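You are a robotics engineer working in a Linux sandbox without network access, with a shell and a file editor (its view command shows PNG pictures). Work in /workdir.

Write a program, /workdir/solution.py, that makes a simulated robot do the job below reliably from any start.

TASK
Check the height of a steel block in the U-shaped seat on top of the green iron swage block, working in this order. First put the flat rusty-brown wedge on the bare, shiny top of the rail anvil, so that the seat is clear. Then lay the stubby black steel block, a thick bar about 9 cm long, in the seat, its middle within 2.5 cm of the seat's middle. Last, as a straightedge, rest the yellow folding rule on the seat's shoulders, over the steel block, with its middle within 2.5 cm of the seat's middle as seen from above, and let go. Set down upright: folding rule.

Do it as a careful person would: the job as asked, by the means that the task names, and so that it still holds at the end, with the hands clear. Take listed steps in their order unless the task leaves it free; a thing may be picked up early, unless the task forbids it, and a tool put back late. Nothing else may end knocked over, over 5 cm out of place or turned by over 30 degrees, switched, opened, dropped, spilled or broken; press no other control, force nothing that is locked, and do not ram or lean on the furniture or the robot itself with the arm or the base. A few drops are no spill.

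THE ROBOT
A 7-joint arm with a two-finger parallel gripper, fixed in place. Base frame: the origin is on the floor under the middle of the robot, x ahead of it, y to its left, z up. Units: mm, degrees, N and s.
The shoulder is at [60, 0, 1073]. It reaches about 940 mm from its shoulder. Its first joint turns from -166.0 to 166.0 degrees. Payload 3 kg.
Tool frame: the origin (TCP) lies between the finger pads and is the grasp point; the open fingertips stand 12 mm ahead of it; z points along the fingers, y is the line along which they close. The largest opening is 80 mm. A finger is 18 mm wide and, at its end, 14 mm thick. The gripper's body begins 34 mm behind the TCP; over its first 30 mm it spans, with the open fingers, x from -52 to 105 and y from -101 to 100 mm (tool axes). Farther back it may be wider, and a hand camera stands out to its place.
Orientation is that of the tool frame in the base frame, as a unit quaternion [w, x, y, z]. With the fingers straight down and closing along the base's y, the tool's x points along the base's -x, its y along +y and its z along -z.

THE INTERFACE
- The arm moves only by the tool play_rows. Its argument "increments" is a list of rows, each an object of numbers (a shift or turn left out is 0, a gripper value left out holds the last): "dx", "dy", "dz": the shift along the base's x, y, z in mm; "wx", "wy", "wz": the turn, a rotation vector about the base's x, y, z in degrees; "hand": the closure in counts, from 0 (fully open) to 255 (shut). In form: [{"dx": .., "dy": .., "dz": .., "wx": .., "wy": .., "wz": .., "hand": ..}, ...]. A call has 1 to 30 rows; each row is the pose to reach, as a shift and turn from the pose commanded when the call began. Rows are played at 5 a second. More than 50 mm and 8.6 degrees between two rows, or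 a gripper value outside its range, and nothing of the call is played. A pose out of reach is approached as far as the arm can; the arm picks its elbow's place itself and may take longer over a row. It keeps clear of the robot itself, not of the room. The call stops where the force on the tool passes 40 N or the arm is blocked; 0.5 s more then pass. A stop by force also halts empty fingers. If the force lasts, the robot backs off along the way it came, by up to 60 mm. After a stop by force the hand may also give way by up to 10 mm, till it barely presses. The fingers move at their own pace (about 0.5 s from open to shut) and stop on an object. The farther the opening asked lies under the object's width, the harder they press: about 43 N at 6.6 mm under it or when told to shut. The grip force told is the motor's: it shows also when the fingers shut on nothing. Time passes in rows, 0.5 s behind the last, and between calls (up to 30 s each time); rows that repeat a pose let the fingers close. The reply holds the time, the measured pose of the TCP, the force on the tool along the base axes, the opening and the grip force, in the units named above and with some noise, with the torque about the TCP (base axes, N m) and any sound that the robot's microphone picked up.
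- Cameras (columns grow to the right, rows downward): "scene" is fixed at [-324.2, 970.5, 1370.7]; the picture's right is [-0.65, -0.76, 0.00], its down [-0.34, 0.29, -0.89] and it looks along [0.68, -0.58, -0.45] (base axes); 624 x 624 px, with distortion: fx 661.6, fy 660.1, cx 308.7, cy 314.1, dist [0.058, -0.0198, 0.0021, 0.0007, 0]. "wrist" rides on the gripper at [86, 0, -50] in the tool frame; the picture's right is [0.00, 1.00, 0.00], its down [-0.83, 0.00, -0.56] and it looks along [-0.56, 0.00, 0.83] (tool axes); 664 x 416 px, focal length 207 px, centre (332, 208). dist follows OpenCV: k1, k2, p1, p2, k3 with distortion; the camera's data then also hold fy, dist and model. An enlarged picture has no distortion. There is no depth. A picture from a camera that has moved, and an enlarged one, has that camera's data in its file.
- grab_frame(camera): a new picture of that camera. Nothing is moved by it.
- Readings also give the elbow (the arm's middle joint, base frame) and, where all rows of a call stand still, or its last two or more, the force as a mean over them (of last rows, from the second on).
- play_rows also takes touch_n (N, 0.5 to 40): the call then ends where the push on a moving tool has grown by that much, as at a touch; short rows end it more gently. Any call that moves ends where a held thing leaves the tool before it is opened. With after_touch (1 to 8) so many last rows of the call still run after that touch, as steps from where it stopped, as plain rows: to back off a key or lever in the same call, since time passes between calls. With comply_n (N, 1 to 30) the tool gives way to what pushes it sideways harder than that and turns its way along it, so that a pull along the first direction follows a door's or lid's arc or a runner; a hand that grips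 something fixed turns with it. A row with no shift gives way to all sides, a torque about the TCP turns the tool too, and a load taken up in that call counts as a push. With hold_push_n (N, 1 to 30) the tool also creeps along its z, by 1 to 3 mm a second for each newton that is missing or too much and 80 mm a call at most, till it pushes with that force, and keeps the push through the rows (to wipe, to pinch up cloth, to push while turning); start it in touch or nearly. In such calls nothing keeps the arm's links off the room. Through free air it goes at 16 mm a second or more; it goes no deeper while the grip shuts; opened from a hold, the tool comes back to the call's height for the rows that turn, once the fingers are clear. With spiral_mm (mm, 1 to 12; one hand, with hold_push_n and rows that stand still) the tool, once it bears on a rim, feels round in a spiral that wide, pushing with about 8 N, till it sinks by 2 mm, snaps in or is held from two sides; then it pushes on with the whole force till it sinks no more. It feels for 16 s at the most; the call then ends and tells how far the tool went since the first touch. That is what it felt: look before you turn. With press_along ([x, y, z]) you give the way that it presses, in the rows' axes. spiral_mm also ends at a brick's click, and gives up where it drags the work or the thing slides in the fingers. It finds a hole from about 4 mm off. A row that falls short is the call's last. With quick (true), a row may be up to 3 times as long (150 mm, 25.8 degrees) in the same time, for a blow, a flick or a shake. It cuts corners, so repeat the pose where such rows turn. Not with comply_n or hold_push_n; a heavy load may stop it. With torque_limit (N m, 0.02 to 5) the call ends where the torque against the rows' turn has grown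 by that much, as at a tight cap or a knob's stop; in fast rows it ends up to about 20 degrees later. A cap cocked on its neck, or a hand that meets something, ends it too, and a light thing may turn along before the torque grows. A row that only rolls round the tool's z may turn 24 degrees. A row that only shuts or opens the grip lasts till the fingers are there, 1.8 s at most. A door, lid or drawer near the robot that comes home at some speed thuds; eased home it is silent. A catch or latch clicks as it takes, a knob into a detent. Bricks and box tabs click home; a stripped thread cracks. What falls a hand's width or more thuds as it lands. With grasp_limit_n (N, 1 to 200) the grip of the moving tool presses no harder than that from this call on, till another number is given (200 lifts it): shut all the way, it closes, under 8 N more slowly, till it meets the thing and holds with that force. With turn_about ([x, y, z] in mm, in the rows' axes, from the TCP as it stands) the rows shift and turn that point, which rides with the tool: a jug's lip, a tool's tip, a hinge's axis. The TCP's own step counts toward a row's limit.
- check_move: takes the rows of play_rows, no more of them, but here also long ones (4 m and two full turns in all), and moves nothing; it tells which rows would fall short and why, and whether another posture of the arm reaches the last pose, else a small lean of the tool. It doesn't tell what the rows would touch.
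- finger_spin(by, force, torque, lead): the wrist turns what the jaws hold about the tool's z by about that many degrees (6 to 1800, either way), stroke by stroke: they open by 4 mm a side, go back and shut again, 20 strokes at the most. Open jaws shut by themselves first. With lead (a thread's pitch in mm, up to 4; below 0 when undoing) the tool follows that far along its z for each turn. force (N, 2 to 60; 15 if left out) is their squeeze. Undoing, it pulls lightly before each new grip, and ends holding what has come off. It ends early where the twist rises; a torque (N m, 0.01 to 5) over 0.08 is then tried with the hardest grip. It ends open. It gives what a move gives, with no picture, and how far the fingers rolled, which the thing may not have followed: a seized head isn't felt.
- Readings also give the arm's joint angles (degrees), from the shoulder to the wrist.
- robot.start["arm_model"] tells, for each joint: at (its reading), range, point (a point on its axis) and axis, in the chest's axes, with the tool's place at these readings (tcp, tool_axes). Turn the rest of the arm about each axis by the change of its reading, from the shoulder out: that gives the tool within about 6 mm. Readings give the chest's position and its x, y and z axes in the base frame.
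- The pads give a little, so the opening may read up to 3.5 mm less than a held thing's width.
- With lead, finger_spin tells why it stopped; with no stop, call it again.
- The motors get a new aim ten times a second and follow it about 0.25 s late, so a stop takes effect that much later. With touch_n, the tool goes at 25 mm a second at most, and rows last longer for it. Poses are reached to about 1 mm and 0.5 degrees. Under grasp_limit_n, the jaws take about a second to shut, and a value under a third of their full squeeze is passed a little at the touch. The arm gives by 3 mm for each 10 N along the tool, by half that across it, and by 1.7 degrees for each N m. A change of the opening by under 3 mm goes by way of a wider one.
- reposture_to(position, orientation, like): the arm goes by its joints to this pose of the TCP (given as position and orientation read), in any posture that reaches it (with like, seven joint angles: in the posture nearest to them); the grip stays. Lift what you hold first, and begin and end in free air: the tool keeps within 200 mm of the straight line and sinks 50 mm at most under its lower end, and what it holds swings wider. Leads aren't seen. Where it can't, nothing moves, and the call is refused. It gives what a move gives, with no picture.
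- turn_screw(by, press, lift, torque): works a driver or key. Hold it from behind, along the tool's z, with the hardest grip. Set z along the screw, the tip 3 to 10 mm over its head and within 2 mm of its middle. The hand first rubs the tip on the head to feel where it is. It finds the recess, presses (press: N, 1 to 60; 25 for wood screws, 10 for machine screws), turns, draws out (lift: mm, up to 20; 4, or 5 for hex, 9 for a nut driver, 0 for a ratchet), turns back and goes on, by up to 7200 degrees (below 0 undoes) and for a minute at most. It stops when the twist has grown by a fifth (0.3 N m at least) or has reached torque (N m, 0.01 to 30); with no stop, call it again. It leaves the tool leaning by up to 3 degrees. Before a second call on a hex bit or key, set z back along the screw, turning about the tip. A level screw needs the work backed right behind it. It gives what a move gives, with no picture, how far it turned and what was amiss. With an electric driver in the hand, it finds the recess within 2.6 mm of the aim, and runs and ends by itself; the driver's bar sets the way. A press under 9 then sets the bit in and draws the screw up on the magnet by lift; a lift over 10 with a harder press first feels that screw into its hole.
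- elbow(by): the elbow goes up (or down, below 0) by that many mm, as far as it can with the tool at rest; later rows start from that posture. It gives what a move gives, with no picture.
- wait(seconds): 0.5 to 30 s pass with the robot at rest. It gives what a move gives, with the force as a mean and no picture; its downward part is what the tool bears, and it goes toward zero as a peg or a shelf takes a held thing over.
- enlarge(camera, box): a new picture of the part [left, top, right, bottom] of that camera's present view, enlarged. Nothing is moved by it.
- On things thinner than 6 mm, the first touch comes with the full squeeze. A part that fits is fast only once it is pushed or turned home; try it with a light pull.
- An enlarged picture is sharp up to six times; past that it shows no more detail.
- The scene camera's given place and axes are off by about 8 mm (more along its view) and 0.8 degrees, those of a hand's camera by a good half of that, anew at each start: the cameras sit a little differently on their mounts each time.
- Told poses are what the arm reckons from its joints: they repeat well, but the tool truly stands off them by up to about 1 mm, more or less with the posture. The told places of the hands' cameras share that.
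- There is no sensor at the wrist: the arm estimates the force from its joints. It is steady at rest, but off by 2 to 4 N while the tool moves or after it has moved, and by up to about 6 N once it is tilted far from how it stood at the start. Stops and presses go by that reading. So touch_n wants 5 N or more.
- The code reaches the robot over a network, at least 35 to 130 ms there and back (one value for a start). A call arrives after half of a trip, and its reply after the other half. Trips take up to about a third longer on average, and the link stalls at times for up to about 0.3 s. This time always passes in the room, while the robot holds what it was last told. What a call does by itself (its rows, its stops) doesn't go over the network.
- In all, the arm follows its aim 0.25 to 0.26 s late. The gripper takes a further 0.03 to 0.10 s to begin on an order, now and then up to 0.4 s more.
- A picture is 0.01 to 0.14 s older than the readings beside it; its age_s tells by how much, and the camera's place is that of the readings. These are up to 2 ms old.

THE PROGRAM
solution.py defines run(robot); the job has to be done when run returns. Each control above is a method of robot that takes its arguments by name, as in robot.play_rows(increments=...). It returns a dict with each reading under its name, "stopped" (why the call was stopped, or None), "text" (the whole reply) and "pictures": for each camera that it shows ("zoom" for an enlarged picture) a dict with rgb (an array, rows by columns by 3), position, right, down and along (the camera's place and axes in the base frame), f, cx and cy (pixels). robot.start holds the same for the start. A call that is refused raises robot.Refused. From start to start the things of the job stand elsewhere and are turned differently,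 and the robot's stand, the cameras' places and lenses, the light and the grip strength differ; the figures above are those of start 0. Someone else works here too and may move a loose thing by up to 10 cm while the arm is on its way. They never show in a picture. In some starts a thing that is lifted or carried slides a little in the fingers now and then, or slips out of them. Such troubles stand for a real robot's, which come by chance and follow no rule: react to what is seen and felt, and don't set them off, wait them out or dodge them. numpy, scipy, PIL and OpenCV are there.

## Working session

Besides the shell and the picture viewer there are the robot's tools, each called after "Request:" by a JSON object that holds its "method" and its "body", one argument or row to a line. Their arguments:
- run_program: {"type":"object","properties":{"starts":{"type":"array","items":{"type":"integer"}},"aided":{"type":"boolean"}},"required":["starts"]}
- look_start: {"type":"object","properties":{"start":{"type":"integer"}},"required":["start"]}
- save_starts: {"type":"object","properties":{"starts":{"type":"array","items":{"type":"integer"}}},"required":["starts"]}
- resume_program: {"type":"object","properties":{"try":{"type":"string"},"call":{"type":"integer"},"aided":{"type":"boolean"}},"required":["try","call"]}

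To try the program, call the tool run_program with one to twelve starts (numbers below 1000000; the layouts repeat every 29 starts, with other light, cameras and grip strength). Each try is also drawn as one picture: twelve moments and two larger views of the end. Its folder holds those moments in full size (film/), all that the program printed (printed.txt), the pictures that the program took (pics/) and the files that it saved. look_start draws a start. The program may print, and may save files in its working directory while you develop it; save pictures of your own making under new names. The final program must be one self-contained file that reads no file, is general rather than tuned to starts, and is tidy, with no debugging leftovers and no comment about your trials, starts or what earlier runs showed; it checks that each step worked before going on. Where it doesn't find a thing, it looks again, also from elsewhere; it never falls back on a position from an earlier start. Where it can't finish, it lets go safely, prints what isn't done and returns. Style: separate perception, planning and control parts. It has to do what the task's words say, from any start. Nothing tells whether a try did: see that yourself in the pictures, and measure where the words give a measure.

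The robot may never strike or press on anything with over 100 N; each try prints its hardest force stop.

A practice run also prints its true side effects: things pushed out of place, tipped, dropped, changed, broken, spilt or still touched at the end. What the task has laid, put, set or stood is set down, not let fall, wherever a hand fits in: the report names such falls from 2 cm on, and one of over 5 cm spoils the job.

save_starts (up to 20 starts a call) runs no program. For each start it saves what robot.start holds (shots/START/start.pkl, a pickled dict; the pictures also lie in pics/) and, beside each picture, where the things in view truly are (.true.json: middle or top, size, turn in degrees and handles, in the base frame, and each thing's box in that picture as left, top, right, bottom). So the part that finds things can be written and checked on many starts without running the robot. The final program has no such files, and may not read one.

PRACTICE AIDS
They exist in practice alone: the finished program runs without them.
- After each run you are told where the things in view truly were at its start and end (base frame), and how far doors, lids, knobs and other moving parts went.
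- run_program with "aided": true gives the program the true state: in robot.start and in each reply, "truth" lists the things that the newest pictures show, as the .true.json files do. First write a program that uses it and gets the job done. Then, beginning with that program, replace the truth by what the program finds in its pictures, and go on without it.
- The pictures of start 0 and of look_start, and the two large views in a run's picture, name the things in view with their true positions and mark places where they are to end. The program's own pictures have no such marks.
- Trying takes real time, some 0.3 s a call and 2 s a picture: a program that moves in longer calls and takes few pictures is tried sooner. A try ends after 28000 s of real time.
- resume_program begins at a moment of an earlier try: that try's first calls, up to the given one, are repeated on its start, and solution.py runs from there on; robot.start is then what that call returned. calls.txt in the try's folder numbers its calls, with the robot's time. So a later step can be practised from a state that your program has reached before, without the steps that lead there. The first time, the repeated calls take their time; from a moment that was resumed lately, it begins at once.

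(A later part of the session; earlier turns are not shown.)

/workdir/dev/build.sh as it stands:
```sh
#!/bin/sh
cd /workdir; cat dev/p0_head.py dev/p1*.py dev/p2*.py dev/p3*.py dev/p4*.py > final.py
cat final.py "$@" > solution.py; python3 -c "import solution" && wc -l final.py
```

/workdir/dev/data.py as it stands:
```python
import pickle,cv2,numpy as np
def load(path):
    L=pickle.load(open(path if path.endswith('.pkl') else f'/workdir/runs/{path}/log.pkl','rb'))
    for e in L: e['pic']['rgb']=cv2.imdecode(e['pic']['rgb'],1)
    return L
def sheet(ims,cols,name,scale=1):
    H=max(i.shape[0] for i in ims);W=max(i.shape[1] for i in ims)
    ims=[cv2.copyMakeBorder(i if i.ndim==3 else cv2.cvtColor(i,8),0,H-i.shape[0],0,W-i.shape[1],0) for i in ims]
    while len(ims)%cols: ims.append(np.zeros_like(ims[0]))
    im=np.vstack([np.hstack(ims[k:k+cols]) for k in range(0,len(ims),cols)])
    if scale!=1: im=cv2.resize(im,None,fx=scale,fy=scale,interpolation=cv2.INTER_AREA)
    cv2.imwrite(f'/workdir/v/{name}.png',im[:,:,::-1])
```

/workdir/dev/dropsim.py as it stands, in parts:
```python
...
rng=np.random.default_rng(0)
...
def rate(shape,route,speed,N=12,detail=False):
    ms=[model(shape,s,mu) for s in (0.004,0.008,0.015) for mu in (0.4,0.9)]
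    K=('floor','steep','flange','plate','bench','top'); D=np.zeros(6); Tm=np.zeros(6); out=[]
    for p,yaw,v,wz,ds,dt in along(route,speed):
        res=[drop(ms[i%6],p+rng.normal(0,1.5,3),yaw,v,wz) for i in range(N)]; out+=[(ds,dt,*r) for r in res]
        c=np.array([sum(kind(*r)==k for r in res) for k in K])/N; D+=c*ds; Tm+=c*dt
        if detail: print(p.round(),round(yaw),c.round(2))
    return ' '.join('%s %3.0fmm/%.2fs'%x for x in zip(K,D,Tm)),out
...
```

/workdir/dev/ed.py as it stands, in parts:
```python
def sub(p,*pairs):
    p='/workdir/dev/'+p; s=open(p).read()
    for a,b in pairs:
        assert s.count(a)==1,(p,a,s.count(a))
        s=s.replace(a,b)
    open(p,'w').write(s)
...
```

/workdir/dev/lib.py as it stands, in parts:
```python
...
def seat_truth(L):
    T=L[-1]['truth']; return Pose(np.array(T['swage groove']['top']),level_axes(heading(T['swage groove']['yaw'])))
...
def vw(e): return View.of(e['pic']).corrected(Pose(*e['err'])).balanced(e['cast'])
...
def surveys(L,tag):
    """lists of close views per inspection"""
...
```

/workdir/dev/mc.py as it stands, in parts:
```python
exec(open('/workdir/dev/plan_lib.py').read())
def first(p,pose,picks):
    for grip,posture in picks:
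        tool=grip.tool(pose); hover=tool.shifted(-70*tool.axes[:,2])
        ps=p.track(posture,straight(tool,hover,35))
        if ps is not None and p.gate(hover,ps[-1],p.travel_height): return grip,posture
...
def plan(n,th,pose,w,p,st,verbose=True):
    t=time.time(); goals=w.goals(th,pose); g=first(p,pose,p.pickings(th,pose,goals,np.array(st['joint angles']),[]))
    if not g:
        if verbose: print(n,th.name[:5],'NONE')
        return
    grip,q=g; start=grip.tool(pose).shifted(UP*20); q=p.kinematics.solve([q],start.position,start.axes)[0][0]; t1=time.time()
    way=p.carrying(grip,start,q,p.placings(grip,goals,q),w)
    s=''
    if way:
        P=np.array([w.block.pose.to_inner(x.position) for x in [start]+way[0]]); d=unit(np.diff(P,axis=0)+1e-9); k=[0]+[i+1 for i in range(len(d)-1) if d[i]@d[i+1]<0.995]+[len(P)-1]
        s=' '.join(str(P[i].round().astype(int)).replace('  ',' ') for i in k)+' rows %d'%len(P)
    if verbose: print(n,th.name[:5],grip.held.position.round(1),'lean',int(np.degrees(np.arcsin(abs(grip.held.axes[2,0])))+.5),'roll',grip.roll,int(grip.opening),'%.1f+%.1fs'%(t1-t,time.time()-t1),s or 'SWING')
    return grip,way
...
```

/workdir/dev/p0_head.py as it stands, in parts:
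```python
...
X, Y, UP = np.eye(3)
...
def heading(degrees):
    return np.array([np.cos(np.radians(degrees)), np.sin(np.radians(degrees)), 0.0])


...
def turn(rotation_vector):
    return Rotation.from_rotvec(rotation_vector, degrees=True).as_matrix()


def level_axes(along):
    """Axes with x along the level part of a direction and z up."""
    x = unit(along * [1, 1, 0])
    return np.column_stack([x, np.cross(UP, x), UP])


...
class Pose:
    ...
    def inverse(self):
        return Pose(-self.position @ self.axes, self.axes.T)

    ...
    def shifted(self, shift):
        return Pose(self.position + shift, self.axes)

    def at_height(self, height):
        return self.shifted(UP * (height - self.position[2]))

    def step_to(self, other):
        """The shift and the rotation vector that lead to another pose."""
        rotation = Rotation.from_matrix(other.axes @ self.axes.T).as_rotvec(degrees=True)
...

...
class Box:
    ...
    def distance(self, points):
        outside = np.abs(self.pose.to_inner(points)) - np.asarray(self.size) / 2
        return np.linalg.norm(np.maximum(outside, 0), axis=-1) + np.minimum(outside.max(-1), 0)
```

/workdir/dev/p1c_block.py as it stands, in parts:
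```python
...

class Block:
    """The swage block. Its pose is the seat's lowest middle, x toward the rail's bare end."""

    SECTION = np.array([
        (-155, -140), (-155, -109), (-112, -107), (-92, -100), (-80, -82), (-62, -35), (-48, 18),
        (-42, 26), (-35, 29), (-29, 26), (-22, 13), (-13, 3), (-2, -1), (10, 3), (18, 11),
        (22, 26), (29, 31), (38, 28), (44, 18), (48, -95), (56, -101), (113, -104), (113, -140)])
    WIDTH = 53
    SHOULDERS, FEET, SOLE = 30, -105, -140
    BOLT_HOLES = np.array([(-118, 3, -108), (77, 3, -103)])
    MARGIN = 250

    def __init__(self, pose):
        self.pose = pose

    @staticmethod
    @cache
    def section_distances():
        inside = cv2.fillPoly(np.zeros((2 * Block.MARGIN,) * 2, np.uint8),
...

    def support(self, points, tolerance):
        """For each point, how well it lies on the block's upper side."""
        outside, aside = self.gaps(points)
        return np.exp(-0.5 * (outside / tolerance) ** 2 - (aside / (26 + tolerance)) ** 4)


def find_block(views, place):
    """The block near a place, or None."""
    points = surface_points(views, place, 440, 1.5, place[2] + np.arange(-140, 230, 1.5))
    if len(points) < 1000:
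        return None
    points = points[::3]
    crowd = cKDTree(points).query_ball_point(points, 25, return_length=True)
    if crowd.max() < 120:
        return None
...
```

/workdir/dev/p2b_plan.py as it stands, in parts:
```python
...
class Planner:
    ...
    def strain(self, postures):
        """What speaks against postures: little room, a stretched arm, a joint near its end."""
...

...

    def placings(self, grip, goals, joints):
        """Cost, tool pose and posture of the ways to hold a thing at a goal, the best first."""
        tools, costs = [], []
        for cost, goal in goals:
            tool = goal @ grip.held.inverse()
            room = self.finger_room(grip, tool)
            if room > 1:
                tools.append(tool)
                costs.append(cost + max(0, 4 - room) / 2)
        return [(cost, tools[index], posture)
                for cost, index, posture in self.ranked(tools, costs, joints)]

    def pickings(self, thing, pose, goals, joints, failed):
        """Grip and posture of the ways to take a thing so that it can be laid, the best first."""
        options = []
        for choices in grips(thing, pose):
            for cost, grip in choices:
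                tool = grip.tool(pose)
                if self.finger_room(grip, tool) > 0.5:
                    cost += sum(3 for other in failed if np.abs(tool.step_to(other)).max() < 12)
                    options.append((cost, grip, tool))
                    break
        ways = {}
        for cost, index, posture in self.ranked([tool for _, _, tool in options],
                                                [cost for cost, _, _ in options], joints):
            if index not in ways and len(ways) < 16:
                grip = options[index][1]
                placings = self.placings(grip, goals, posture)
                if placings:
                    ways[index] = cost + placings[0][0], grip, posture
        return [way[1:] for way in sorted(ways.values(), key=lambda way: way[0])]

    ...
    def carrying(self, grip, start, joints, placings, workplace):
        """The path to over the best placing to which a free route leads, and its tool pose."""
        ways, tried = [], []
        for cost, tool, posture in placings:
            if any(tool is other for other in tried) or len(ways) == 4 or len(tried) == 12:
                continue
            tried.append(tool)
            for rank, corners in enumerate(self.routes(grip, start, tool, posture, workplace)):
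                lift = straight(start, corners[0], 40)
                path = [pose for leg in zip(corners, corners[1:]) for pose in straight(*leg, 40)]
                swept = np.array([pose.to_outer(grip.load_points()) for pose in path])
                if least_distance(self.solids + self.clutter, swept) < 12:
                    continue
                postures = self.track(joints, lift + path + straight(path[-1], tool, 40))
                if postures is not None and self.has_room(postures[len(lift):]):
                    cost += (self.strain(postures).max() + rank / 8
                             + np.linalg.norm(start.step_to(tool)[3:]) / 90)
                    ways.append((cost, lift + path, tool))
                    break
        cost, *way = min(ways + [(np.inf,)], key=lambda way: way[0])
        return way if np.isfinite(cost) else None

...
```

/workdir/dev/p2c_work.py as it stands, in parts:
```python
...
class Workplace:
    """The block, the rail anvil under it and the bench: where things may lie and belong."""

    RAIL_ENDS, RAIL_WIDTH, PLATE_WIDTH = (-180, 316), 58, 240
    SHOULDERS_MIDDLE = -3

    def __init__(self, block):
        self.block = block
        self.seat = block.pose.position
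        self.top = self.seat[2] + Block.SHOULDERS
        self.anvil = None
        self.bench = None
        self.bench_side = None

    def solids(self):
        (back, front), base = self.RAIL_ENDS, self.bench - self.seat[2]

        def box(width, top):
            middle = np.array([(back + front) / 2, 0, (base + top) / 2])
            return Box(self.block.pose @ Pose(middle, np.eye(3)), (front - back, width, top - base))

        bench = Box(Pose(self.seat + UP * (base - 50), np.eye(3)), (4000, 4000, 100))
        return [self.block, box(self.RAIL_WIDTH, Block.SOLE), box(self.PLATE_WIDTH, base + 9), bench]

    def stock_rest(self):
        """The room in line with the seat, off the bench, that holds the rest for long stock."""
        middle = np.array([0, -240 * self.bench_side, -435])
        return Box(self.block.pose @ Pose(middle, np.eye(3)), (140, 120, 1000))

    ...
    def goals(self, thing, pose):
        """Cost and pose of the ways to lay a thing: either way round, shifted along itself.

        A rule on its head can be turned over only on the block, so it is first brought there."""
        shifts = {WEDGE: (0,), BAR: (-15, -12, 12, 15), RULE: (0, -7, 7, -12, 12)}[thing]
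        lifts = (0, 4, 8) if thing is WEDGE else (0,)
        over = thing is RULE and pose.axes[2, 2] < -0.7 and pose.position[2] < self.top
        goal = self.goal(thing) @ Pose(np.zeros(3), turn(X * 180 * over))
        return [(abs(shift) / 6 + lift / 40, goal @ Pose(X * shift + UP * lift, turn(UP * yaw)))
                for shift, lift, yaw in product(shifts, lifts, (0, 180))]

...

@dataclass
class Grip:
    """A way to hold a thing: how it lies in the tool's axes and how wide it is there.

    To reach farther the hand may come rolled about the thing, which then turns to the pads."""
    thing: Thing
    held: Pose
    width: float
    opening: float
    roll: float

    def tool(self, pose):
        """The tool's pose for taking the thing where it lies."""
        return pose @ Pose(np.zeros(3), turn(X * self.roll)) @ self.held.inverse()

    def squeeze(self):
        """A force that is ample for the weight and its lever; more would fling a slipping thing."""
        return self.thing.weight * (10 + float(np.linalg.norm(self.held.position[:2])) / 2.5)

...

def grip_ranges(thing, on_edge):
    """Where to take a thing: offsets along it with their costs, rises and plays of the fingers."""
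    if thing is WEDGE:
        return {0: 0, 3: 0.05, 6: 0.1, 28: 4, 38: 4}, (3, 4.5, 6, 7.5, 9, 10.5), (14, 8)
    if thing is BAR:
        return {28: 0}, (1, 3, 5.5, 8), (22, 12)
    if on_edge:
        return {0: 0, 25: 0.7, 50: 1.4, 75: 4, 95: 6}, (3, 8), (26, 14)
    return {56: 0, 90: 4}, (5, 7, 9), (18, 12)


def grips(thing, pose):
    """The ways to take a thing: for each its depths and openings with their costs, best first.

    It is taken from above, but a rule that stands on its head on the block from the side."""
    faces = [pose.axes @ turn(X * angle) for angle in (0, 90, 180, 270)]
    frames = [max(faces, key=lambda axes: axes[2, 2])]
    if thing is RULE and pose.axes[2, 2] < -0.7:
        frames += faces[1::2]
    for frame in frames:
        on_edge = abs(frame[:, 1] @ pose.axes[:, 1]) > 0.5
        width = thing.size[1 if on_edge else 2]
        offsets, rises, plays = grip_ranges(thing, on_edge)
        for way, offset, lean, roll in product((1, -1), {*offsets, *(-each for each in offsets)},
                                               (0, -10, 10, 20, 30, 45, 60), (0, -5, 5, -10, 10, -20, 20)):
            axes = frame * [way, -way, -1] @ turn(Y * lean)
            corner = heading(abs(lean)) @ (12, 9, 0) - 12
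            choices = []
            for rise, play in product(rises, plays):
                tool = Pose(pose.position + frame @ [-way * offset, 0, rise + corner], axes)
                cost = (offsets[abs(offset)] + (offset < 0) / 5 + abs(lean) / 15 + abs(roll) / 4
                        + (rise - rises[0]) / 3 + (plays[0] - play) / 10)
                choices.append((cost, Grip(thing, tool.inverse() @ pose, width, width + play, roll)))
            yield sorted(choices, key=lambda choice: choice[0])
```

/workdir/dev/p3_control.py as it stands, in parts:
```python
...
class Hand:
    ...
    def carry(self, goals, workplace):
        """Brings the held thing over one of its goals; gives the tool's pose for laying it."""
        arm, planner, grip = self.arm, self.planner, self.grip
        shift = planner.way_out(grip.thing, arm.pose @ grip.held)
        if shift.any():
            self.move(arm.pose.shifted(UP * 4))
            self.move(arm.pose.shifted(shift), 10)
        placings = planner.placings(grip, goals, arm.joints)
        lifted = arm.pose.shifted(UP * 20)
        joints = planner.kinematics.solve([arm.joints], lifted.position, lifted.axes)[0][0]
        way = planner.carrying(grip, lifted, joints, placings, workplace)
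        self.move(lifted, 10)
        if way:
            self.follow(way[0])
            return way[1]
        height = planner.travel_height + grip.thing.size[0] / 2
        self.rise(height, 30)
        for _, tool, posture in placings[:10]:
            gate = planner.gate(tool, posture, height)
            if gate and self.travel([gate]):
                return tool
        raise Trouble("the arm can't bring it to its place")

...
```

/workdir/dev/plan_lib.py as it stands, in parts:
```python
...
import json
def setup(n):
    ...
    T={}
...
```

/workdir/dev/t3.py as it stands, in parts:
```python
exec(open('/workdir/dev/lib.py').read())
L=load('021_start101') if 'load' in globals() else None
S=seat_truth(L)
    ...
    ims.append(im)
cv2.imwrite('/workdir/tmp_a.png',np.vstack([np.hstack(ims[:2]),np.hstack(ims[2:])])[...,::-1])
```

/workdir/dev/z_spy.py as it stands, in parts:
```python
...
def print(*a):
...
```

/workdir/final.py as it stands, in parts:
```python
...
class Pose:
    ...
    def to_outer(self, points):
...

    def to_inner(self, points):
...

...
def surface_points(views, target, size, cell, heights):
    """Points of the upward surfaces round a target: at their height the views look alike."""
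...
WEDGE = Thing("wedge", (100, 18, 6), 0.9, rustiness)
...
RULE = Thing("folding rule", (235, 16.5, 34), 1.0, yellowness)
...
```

```bash
cd /workdir && cat > dev/t4.py <<'E'
import sys; sys.path.insert(0,'/workdir/dev')
import dropsim as D, numpy as np
routes={
  'A now':[(0,0,34,43),(0,0,56,43),(0,0,56,0),(130,0,56,0),(218,0,-102,0),(218,0,-137,0)],
  'A low':[(0,0,34,43),(0,0,44,43),(0,0,44,0),(110,0,44,0),(190,0,-122,0),(190,0,-137,0)],
  'A far':[(0,0,34,43),(0,0,44,43),(0,0,44,0),(218,0,44,0),(218,0,-137,0)],
  'B keep yaw':[(0,0,34,43),(0,0,44,43),(130,0,44,43),(218,0,-122,43),(218,0,-122,0),(218,0,-137,0)],
  'B90':[(0,0,34,43),(0,0,44,43),(20,0,44,90),(170,0,44,90),(218,0,-122,90),(218,0,-122,0),(218,0,-137,0)],
  'A -15':[(0,0,34,43),(0,0,44,43),(0,-10,44,0),(120,-15,44,0),(218,-5,-122,0),(218,0,-137,0)],
  'A -35':[(0,0,34,43),(0,0,44,43),(0,-10,44,0),(120,-40,44,0),(218,-5,-122,0),(218,0,-137,0)],
  'D diag':[(0,0,34,43),(0,0,44,43),(110,-110,44,43),(218,-110,-102,0),(218,0,-122,0),(218,0,-137,0)],
  }
m0,d0=D.model,D.drop
for damp,kick,spin,vz in ((0.35,0.08,4,0),(1,0.15,10,-800)):
    D.model=lambda s,a,b:m0(s,a,b,damp)
    D.drop=lambda m,p,yaw,v,wz:d0(m,p,yaw,v+np.array([0,0,vz]),wz,kick,spin)
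    print(damp,kick,spin,vz)
    for k,r in routes.items(): print('%-10s'%k,D.rate('wedge',r,200,24)[0],flush=True)
E
time python3 dev/t4.py
```

```text
0.35 0.08 4 0
A now      floor  25mm/0.17s steep   9mm/0.04s flange   6mm/0.03s plate  59mm/0.32s bench  57mm/0.32s top 212mm/2.18s
A low      floor  24mm/0.13s steep  12mm/0.06s flange   5mm/0.02s plate  52mm/0.26s bench  43mm/0.23s top 183mm/2.12s
A far      floor  27mm/0.16s steep   9mm/0.04s flange   5mm/0.03s plate  56mm/0.28s bench  59mm/0.33s top 253mm/2.43s
B keep yaw floor  28mm/0.14s steep   2mm/0.01s flange   5mm/0.02s plate  53mm/0.27s bench  69mm/0.35s top 186mm/2.16s
B90        floor  41mm/0.26s steep   2mm/0.01s flange   2mm/0.01s plate  41mm/0.22s bench  63mm/0.33s top 218mm/4.83s
A -15      floor  15mm/0.07s steep  10mm/0.05s flange   6mm/0.03s plate  53mm/0.27s bench  56mm/0.32s top 208mm/2.18s
A -35      floor   6mm/0.04s steep   5mm/0.03s flange   9mm/0.05s plate  66mm/0.33s bench 100mm/0.55s top 168mm/1.96s
D diag     floor   2mm/0.01s steep   0mm/0.00s flange  30mm/0.17s plate 188mm/1.12s bench 183mm/1.04s top  71mm/0.35s
1 0.15 10 -800
A now      floor  11mm/0.07s steep  18mm/0.09s flange  10mm/0.06s plate  54mm/0.31s bench  23mm/0.15s top 253mm/2.39s
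A low      floor   8mm/0.04s steep  26mm/0.13s flange   6mm/0.03s plate  54mm/0.28s bench  14mm/0.08s top 211mm/2.26s
A far      floor  14mm/0.07s steep  14mm/0.07s flange  12mm/0.06s plate  58mm/0.30s bench  26mm/0.16s top 285mm/2.62s
B keep yaw floor  12mm/0.06s steep   9mm/0.04s flange  15mm/0.07s plate  73mm/0.37s bench  25mm/0.13s top 209mm/2.27s
B90        floor  24mm/0.15s steep   1mm/0.01s flange  19mm/0.09s plate  56mm/0.30s bench  29mm/0.18s top 238mm/4.92s
A -15      floor   2mm/0.01s steep  19mm/0.10s flange  12mm/0.06s plate  56mm/0.28s bench  29mm/0.16s top 231mm/2.32s
A -35      floor   0mm/0.00s steep   7mm/0.03s flange  27mm/0.13s plate  98mm/0.49s bench  42mm/0.21s top 181mm/2.09s
D diag     floor   2mm/0.01s steep   1mm/0.00s flange  67mm/0.36s plate 232mm/1.36s bench 106mm/0.62s top  67mm/0.34s
real	2m4.027s
user	2m3.972s
sys	0m0.083s
```

```bash
cd /workdir && cat > dev/t5.py <<'E'
import sys; sys.path.insert(0,'/workdir/dev')
import dropsim as D, numpy as np, pickle
routes={
  'A0':[(0,0,34,43),(0,0,48,43),(0,0,48,0),(120,0,48,0),(218,0,-112,0),(218,0,-137,0)],
  'A-15':[(0,0,34,43),(0,0,48,43),(0,0,48,0),(120,-15,48,0),(218,-5,-112,0),(218,0,-137,0)],
  'A-35':[(0,0,34,43),(0,0,48,43),(0,0,48,0),(120,-40,48,0),(218,-5,-112,0),(218,0,-137,0)],
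  }
m0,d0=D.model,D.drop
D.model=lambda s,a,b:m0(s,a,b,0.45)
D.drop=lambda m,p,yaw,v,wz:d0(m,p,yaw,v,wz,0.08,4)
O={}
for k,r in routes.items():
    s,out=D.rate('wedge',r,200,12); print(k,s); O[k]=[(ds,dt,p,ax,D.kind(p,ax)) for ds,dt,p,ax in out]
pickle.dump(O,open('/workdir/dev/landings.pkl','wb'))
E
python3 dev/t5.py; cat > dev/t6.py <<'E'
import sys; A=sys.argv[1:]; sys.argv=sys.argv[:1]
exec(open('/workdir/dev/mc.py').read())
O=pickle.load(open('/workdir/dev/landings.pkl','rb')); rng=np.random.default_rng(1)
SET={n:setup(n) for n in range(20)}
for k in A:
    res=[]
    for ds,dt,p,ax,kind in O[k]:
        if kind=='floor': res.append((ds/12,kind,'lost',p,0,0)); continue
        if kind=='top' and (p[2]>25 or (p[0]>165 and p[2]<-130)): continue
        n=int(rng.integers(20)); st,T,w,pl=SET[n]; pose=w.block.pose@Pose(p,ax)
        r=plan(n,WEDGE,pose,w,pl,st,False)
        res.append((ds/12,kind,'NONE' if not r else 'ok' if r[1] else 'SWING',p,n,ax))
    pickle.dump(res,open(f'/workdir/dev/res_{k}.pkl','wb'))
    for kind in ('floor','steep','flange','plate','bench','top'):
        print(k,kind,{s:round(sum(r[0] for r in res if r[1]==kind and r[2]==s)) for s in ('lost','NONE','SWING','ok')},flush=True)
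E
export OMP_NUM_THREADS=1 OPENBLAS_NUM_THREADS=1; (timeout 550 python3 dev/t6.py A0 > /tmp/a0.txt 2>&1 & timeout 550 python3 dev/t6.py A-35 > /tmp/a35.txt 2>&1; wait); cat /tmp/a0.txt /tmp/a35.txt
```

```text
A0 floor  24mm/0.15s steep  11mm/0.05s flange   7mm/0.04s plate  47mm/0.24s bench  28mm/0.19s top 229mm/2.30s
A-15 floor   9mm/0.07s steep  13mm/0.07s flange   9mm/0.05s plate  78mm/0.39s bench  34mm/0.20s top 205mm/2.20s
A-35 floor   5mm/0.08s steep   8mm/0.04s flange  16mm/0.08s plate  83mm/0.44s bench  81mm/0.41s top 164mm/1.97s
A0 floor {'lost': 24, 'NONE': 0, 'SWING': 0, 'ok': 0}
A0 steep {'lost': 0, 'NONE': 3, 'SWING': 0, 'ok': 7}
A0 flange {'lost': 0, 'NONE': 7, 'SWING': 1, 'ok': 0}
A0 plate {'lost': 0, 'NONE': 38, 'SWING': 1, 'ok': 8}
A0 bench {'lost': 0, 'NONE': 21, 'SWING': 0, 'ok': 7}
A0 top {'lost': 0, 'NONE': 13, 'SWING': 0, 'ok': 25}
```

```bash
cd /workdir && cat > dev/t7.py <<'E'
exec(open('/workdir/dev/plan_lib.py').read())
res=pickle.load(open('/workdir/dev/res_A0.pkl','rb'))
SET={n:setup(n) for n in range(20)}
im=np.full((900,1100,3),255,np.uint8)
def px(p): return int(400+p[0]),int(500-p[1])
cv2.rectangle(im,px((-225,125)),px((340,-135)),(150,150,150)); cv2.rectangle(im,px((-180,29)),px((316,-29)),(0,0,0)); cv2.line(im,px((-400,-373)),px((500,466)),(100,100,100))
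for n in SET:
    b=SET[n][2].block.pose.to_inner(np.array([60,0,0.])); cv2.putText(im,str(n),px(b),0,0.35,(0,0,0))
for ds,kind,s,p,n,ax in res:
    if s=='lost': continue
    w=SET[n][2]; r=np.linalg.norm((w.block.pose.to_outer(p)-[60,0,0])[:2])
    c={'NONE':(255,0,0),'SWING':(255,150,0),'ok':(0,160,0)}[s]
    cv2.line(im,px(p-50*ax[:,0]),px(p+50*ax[:,0]),c,2 if kind in('top','steep') else 1)
    if kind not in ('top','steep'): cv2.putText(im,'%d'%(r/10),px(p),0,0.4,c)
    elif s=='NONE': print(kind,p.round(),ax[:,0].round(2),ax[:,2].round(1),n,round(r))
cv2.imwrite('/workdir/tmp_a.png',im[...,::-1])
E
python3 dev/t7.py
```

```text
top [ 5. 21.  8.] [ 0.  1. -0.] [-0.7  0.   0.7] 0 544
top [-2.  3.  9.] [ 0.1  1.  -0. ] [ 1.  -0.1 -0. ] 4 507
top [ 143.    8. -115.] [-0.9 -0.1  0.4] [-0.4  0.  -0.9] 15 664
top [ 158.   -1. -118.] [-0.9  0.1  0.4] [-0.4  0.  -0.9] 16 557
top [ 149.  -12. -116.] [-0.9 -0.1  0.4] [-0.4  0.  -0.9] 6 691
top [ 141.   -5. -137.] [-0.5 -0.9  0. ] [-0. -0. -1.] 4 639
steep [ 123.    1. -107.] [-0.8  0.1  0.6] [-0.6  0.  -0.8] 2 590
steep [ 130.    4. -111.] [-0.8 -0.1  0.5] [-0.5  0.  -0.8] 6 668
steep [ 131.   21. -111.] [ 0.8 -0.1 -0.5] [-0.5 -0.  -0.8] 8 586
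steep [ 136.  -18. -113.] [ 0.8  0.2 -0.5] [-0.5  0.  -0.9] 17 639
top [ 139.   12. -132.] [ 0.7 -0.7  0. ] [0.5 0.4 0.8] 7 675
top [ 148.   12. -131.] [ 0.7 -0.7  0. ] [-0.7 -0.7  0. ] 9 598
top [ 160.  -20. -118.] [ 0.9 -0.2 -0.4] [-0.4  0.1 -0.9] 17 662
top [ 105.  -19. -100.] [ 0.8 -0.6 -0. ] [-0. -0. -1.] 5 659
top [ 165.   23. -137.] [ 0.9 -0.5  0. ] [ 0. -0. -1.] 19 677
top [ 155.   -5. -137.] [ 0.7 -0.8 -0. ] [-0.  0. -1.] 19 681
top [ 165.   -7. -137.] [ 0.9 -0.4  0. ] [ 0. -0. -1.] 0 704
top [ 164.   10. -131.] [ 1.   0.2 -0. ] [-0.2  1.  -0. ] 13 653
top [ 164.   -8. -131.] [ 1.   0.2 -0. ] [ 0.2 -1.  -0. ] 9 621
```

View /workdir/tmp_a.png

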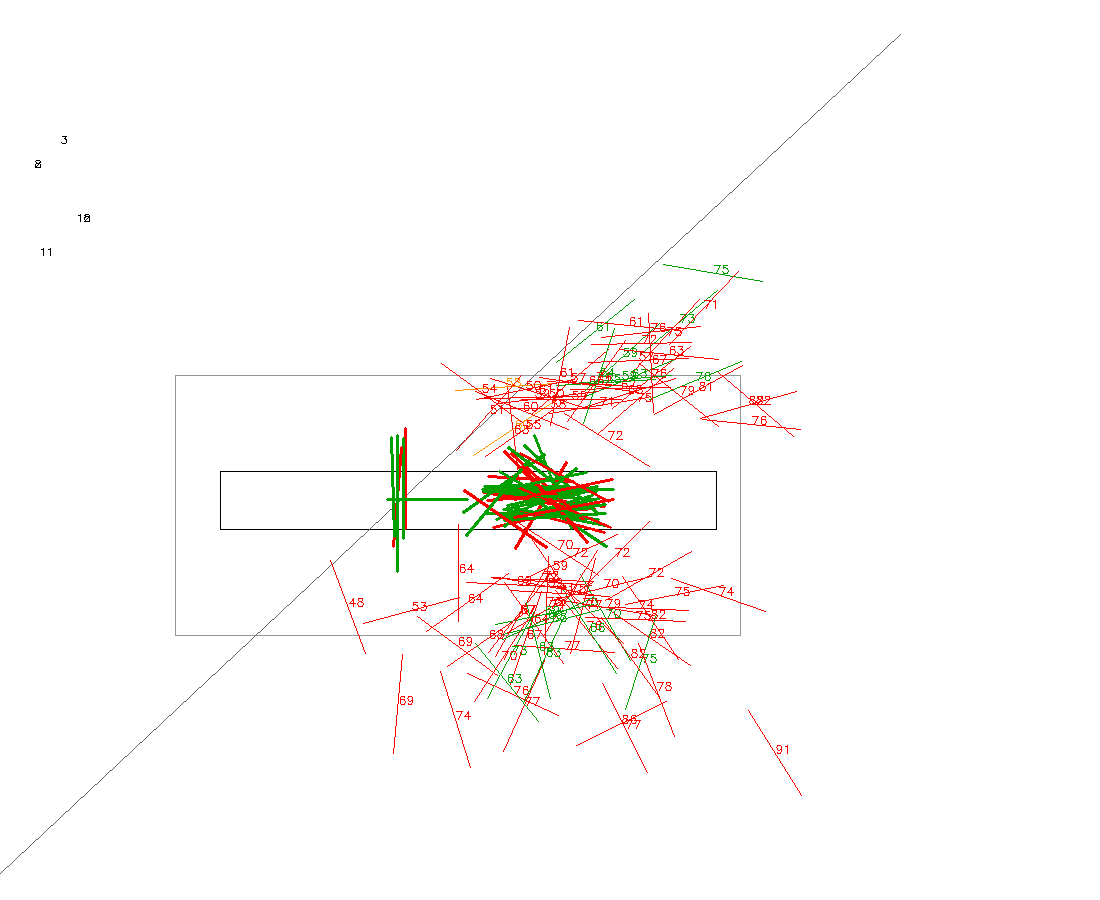

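```bash
cd /workdir && sed -i 's/n=int(rng.integers(20));/ax=ax@turn(X*180*(ax[2,2]<0)); p=p+UP*0.5; n=int(rng.integers(20));/' dev/t6.py && export OMP_NUM_THREADS=1 OPENBLAS_NUM_THREADS=1; timeout 570 python3 dev/t6.py A0; python3 dev/t7.py
```

```text
A0 floor {'lost': 24, 'NONE': 0, 'SWING': 0, 'ok': 0}
A0 steep {'lost': 0, 'NONE': 0, 'SWING': 0, 'ok': 11}
A0 flange {'lost': 0, 'NONE': 3, 'SWING': 3, 'ok': 1}
A0 plate {'lost': 0, 'NONE': 23, 'SWING': 3, 'ok': 21}
A0 bench {'lost': 0, 'NONE': 12, 'SWING': 2, 'ok': 14}
A0 top {'lost': 0, 'NONE': 6, 'SWING': 0, 'ok': 33}
top [ 5. 21.  9.] [ 0.  1. -0.] [-0.7  0.   0.7] 0 544
top [-2.  3. 10.] [ 0.1  1.  -0. ] [-1.   0.1  0. ] 4 507
top [ 139.   12. -131.] [ 0.7 -0.7  0. ] [0.5 0.4 0.8] 7 675
top [ 148.   12. -131.] [ 0.7 -0.7  0. ] [-0.7 -0.7  0. ] 9 598
top [ 164.   10. -131.] [ 1.   0.2 -0. ] [ 0.2 -1.   0. ] 13 653
top [ 164.   -8. -131.] [ 1.   0.2 -0. ] [-0.2  1.   0. ] 9 621
```

View /workdir/tmp_a.png

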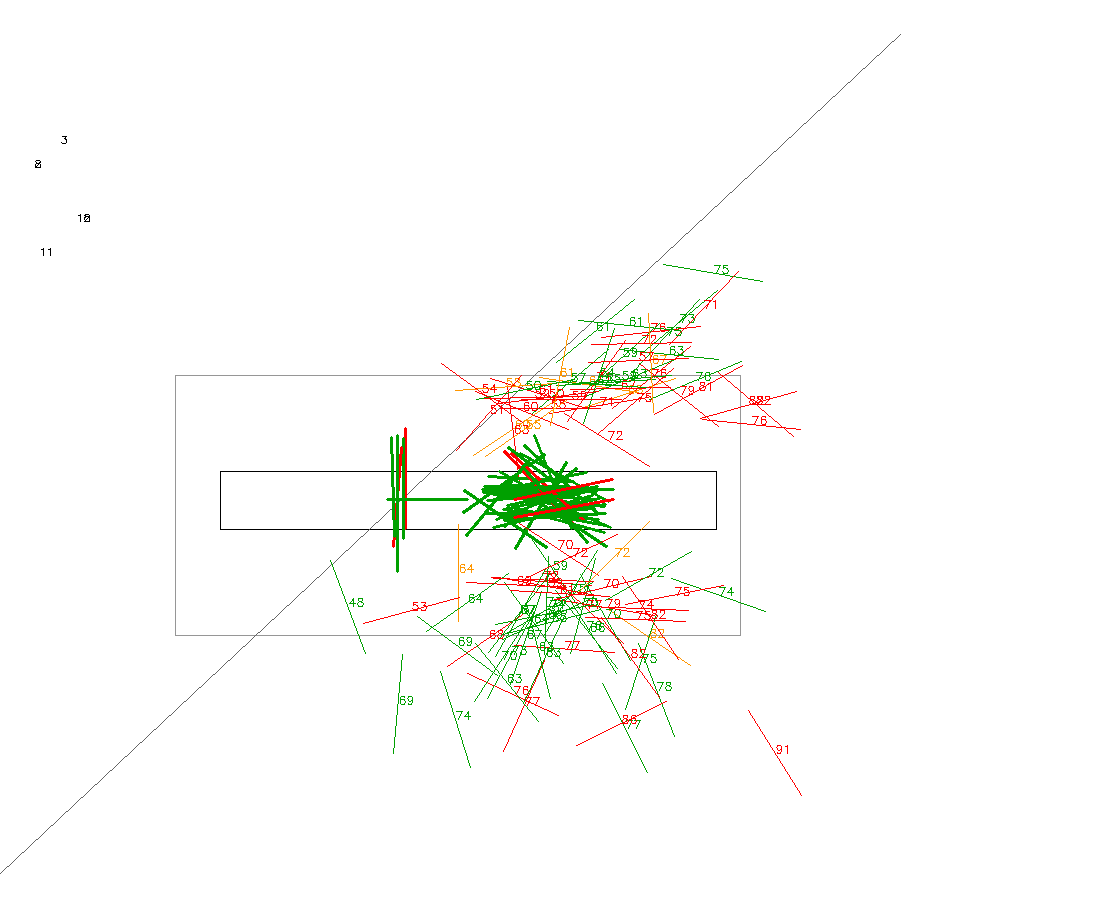

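```bash
cd /workdir && cat > dev/t8.py <<'E'
exec(open('/workdir/dev/lib.py').read())
Q=[]
for r in ('021_start101','020_start119','020_start131','021_start157','020_start31'):
    L=load(r); S=seat_truth(L)
    for tag in ('find:wedge','inspect:wedge'):
      for g in surveys(L,tag)[:9]:
        if len(g)<4: continue
        V=[vw(e) for e in g]; c=S.to_outer([100,0,-260])
        try: P=surface_points(V,c,600,2,c[2]+np.arange(-30,130,1.5))
        except Exception as e: continue
        Q.append(S.to_inner(P))
Q=np.vstack(Q); Q=Q[(Q[:,0]>120)&(Q[:,0]<310)]
H=np.histogram2d(Q[:,2],Q[:,1],[np.arange(-295,-125,1.5),np.arange(-200,200,1.5)])[0][::-1]
im=cv2.resize((255-np.clip(np.sqrt(H)*25,0,255)).astype(np.uint8),None,fx=4.5,fy=4.5,interpolation=0)
for y in range(-200,200,50): cv2.line(im,((y+200)*3,0),((y+200)*3,999),150)
for z in range(-280,-130,20): cv2.line(im,(0,(-125-z)*3),(9999,(-125-z)*3),200); cv2.putText(im,str(z),(0,(-125-z)*3),0,0.5,0)
cv2.imwrite('/workdir/tmp_a.png',im)
E
python3 dev/t8.py 2>&1 | tail -3
```

```text
(no output)
```

View /workdir/tmp_a.png

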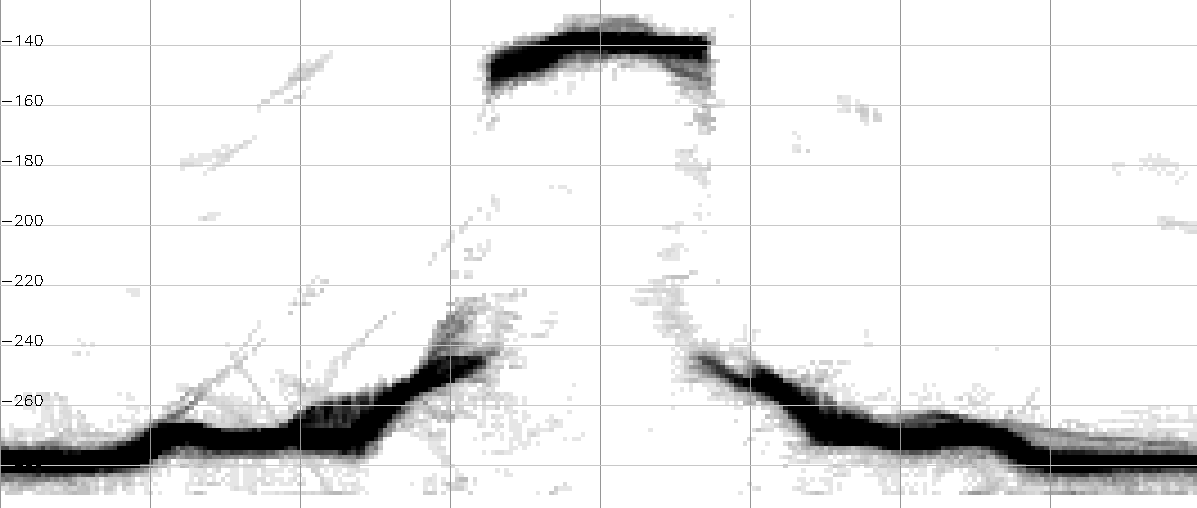

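```bash
cd /workdir && cat dev/ed.py && cat > dev/e.py <<'E'
exec(open('/workdir/dev/ed.py').read())
sub('p0_head.py','''        return np.linalg.norm(np.maximum(outside, 0), axis=-1) + np.minimum(outside.max(-1), 0)
''','''        return np.linalg.norm(np.maximum(outside, 0), axis=-1) + np.minimum(outside.max(-1), 0)


@dataclass
class Prism:
    """A solid with a SECTION in its x-z plane and a WIDTH along its y."""
    pose: Pose
    MARGIN = 300

    @classmethod
    @cache
    def section_distances(cls):
        inside = cv2.fillPoly(np.zeros((2 * cls.MARGIN,) * 2, np.uint8),
                              [cls.SECTION[:, ::-1] + cls.MARGIN], 1)
        return ndimage.distance_transform_edt(1 - inside) - ndimage.distance_transform_edt(inside)

    def gaps(self, points):
        """How far points lie outside the section, and how far off the middle plane."""
        x, y, z = np.moveaxis(self.pose.to_inner(points), -1, 0)
        return ndimage.map_coordinates(self.section_distances(), np.array([x, z]) + self.MARGIN,
                                       order=1, mode="nearest") + 0.5, np.abs(y)

    def distance(self, points):
        outside, aside = self.gaps(points)
        aside = aside - self.WIDTH / 2
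        return (np.hypot(np.maximum(outside, 0), np.maximum(aside, 0))
                + np.minimum(np.maximum(outside, aside), 0))
''')
sub('p1c_block.py','class Block:','class Block(Prism):')
s=open('/workdir/dev/p1c_block.py').read()
a=s.index('    MARGIN = 250'); b=s.index('    def support(')
s=s[:a]+'\n'+s[b:]
s=s.replace('''def find_block(''','''class Rail(Prism):
    """The rail anvil. Its pose is the middle of its top, y along it."""

    SECTION = np.array([(-70, -131), (-70, -125), (-34, -107), (-34, -6), (-22, -1),
                        (22, -1), (34, -6), (34, -107), (70, -125), (70, -131)])
    WIDTH = 496


def find_block(''')
open('/workdir/dev/p1c_block.py','w').write(s)

sub('p2c_work.py','''    RAIL_ENDS, RAIL_WIDTH, PLATE_WIDTH = (-180, 316), 58, 240
    SHOULDERS_MIDDLE = -3
''','''    RAIL_MIDDLE, SHOULDERS_MIDDLE = 68, -3
''')
s=open('/workdir/dev/p2c_work.py').read()
a=s.index('    def solids(self):'); b=s.index('    def stock_rest(')
s=s[:a]+'''    def solids(self):
        """The block, the rail, the plate under it and the bench."""
        rail = self.block.pose @ Pose(np.array([self.RAIL_MIDDLE, 0, Block.SOLE]), level_axes(Y))
        base = rail.at_height(self.bench)
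        return [self.block, Rail(rail), Box(base, (276, 560, 18)),
                Box(base.shifted(-UP * 50), (4000, 4000, 100))]

'''+s[b:]
a=s.index('@dataclass\nclass Grip'); b=s.index('    def squeeze(')
s=s[:a]+'''@dataclass
class Grip:
    """A way to hold a thing: how it lies in the tool's axes before and after the fingers shut.

    To reach far or into a corner the hand may come askew; the thing then turns to the pads."""
    thing: Thing
    lying: Pose
    held: Pose
    width: float
    opening: float

    def tool(self, pose):
        """The tool's pose for taking the thing where it lies."""
        return pose @ self.lying.inverse()

'''+s[b:]
a=s.index('def grips(')
s=s[:a]+'''def grips(thing, pose):
    """The ways to take a thing: for each its depths and openings with their costs, best first.

    It is taken from above, but a rule that stands on its head on the block from the side."""
    faces = [pose.axes @ turn(X * angle) for angle in (0, 90, 180, 270)]
    frames = [max(faces, key=lambda axes: axes[2, 2])]
    if thing is RULE and pose.axes[2, 2] < -0.7:
        frames += faces[1::2]
    skews = [(roll, 0) for roll in (0, -5, 5, -10, 10, -20, 20)]
    if thing is WEDGE:
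        skews += [(0, twist) for twist in (-20, 20, -40, 40, -55, 55)]
    for frame in frames:
        on_edge = abs(frame[:, 1] @ pose.axes[:, 1]) > 0.5
        width = thing.size[1 if on_edge else 2]
        offsets, rises, plays = grip_ranges(thing, on_edge)
        for way, offset, lean, (roll, twist) in product(
                (1, -1), {*offsets, *(-each for each in offsets)}, LEANS, skews):
            if twist and offset:
                continue
            pivot = Pose(pose.position - frame[:, 0] * way * offset, frame)
            askew = pivot @ Pose(np.zeros(3), turn([roll, 0, twist]))
            axes = np.diag([way, -way, -1]) @ turn(Y * lean)
            corner = heading(abs(lean)) @ (12, 9, 0) - 12
            span = (width + 18 * heading(abs(twist))[1]) / heading(twist)[0]
            cost = (offsets[abs(offset)] + (offset < 0) / 5 + abs(lean) / 15 + abs(roll) / 4
                    + abs(twist) / 12)
            choices = []
            for rise, play in product(rises, plays):
                tool = Pose(UP * (rise + corner), axes)
                lying, held = ((place @ tool).inverse() @ pose for place in (askew, pivot))
                choices.append((cost + (rise - rises[0]) / 3 + (plays[0] - play) / 10,
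                                Grip(thing, lying, held, width, span + play)))
            yield sorted(choices, key=lambda choice: choice[0])


'''
s=s.replace('''def grip_ranges(''','''LEANS = (0, -10, 10, 20, 30, 45, 60)


def grip_ranges(''').replace("lifts = (0, 4, 8) if","lifts = (0, 4, 8, 12) if")
open('/workdir/dev/p2c_work.py','w').write(s)

sub('p2b_plan.py','''    def placings(self, grip, goals, joints):
        """Cost, tool pose and posture of the ways to hold a thing at a goal, the best first."""''','''    def placings(self, grip, start, goals, joints):
        """Cost, tool pose and posture of the ways to hold a thing at a goal, the best first."""''')
sub('p2b_plan.py','''                costs.append(cost + max(0, 4 - room) / 2)''','''                costs.append(cost + max(0, 4 - room) / 2
                             + np.linalg.norm(start.step_to(tool)[3:]) / 60)''')
sub('p2b_plan.py','''                grip = options[index][1]
                placings = self.placings(grip, goals, posture)''','''                _, grip, tool = options[index]
                placings = self.placings(grip, tool, goals, posture)''')
sub('p2b_plan.py','''                    cost += (self.strain(postures).max() + rank / 8
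                             + np.linalg.norm(start.step_to(tool)[3:]) / 90)
                    ways.append((cost, lift + path, tool))''','''                    ways.append((cost + self.strain(postures).max() + rank / 8, lift + path, tool))''')
sub('p3_control.py','planner.placings(grip, goals, arm.joints)','planner.placings(grip, arm.pose, goals, arm.joints)')
E
python3 dev/e.py && sed -i "s/p.placings(grip,goals,q)/p.placings(grip,start,goals,q)/; s/'roll',grip.roll,/'skew',grip.held.step_to(grip.lying)[3:].round(),/" dev/mc.py && export OMP_NUM_THREADS=1 && python3 dev/mc.py 0 1 2 3 4 5 6 7 8 9 10 11 12 13 14 15 16 17 18 19 99 101 | cut -c1-200 | sort -k2,2 -s
```

```text
def sub(p,*pairs):
    p='/workdir/dev/'+p; s=open(p).read()
    for a,b in pairs:
        assert s.count(a)==1,(p,a,s.count(a))
        s=s.replace(a,b)
    open(p,'w').write(s)
def between(p,a,b,new):
    p='/workdir/dev/'+p; s=open(p).read(); i=s.index(a); j=s.index(b,i) if b else len(s)
    open(p,'w').write(s[:i]+new+s[j:])Traceback (most recent call last):
  File "/workdir/dev/e.py", line 2, in <module>
    sub('p0_head.py','''        return np.linalg.norm(np.maximum(outside, 0), axis=-1) + np.minimum(outside.max(-1), 0)
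    ~~~^^^^^^^^^^^^^^^^^^^^^^^^^^^^^^^^^^^^^^^^^^^^^^^^^^^^^^^^^^^^^^^^^^^^^^^^^^^^^^^^^^^^^^^^^^^^^^^^^^^^^^^^^^^^^^^^
    ''','''        return np.linalg.norm(np.maximum(outside, 0), axis=-1) + np.minimum(outside.max(-1), 0)
    ^^^^^^^^^^^^^^^^^^^^^^^^^^^^^^^^^^^^^^^^^^^^^^^^^^^^^^^^^^^^^^^^^^^^^^^^^^^^^^^^^^^^^^^^^^^^^^^^^^^^^^
    ...<25 lines>...
                    + np.minimum(np.maximum(outside, aside), 0))
                    ^^^^^^^^^^^^^^^^^^^^^^^^^^^^^^^^^^^^^^^^^^^^
    ''')
    ^^^^
  File "<string>", line 3, in sub
ValueError: too many values to unpack (expected 2)
```

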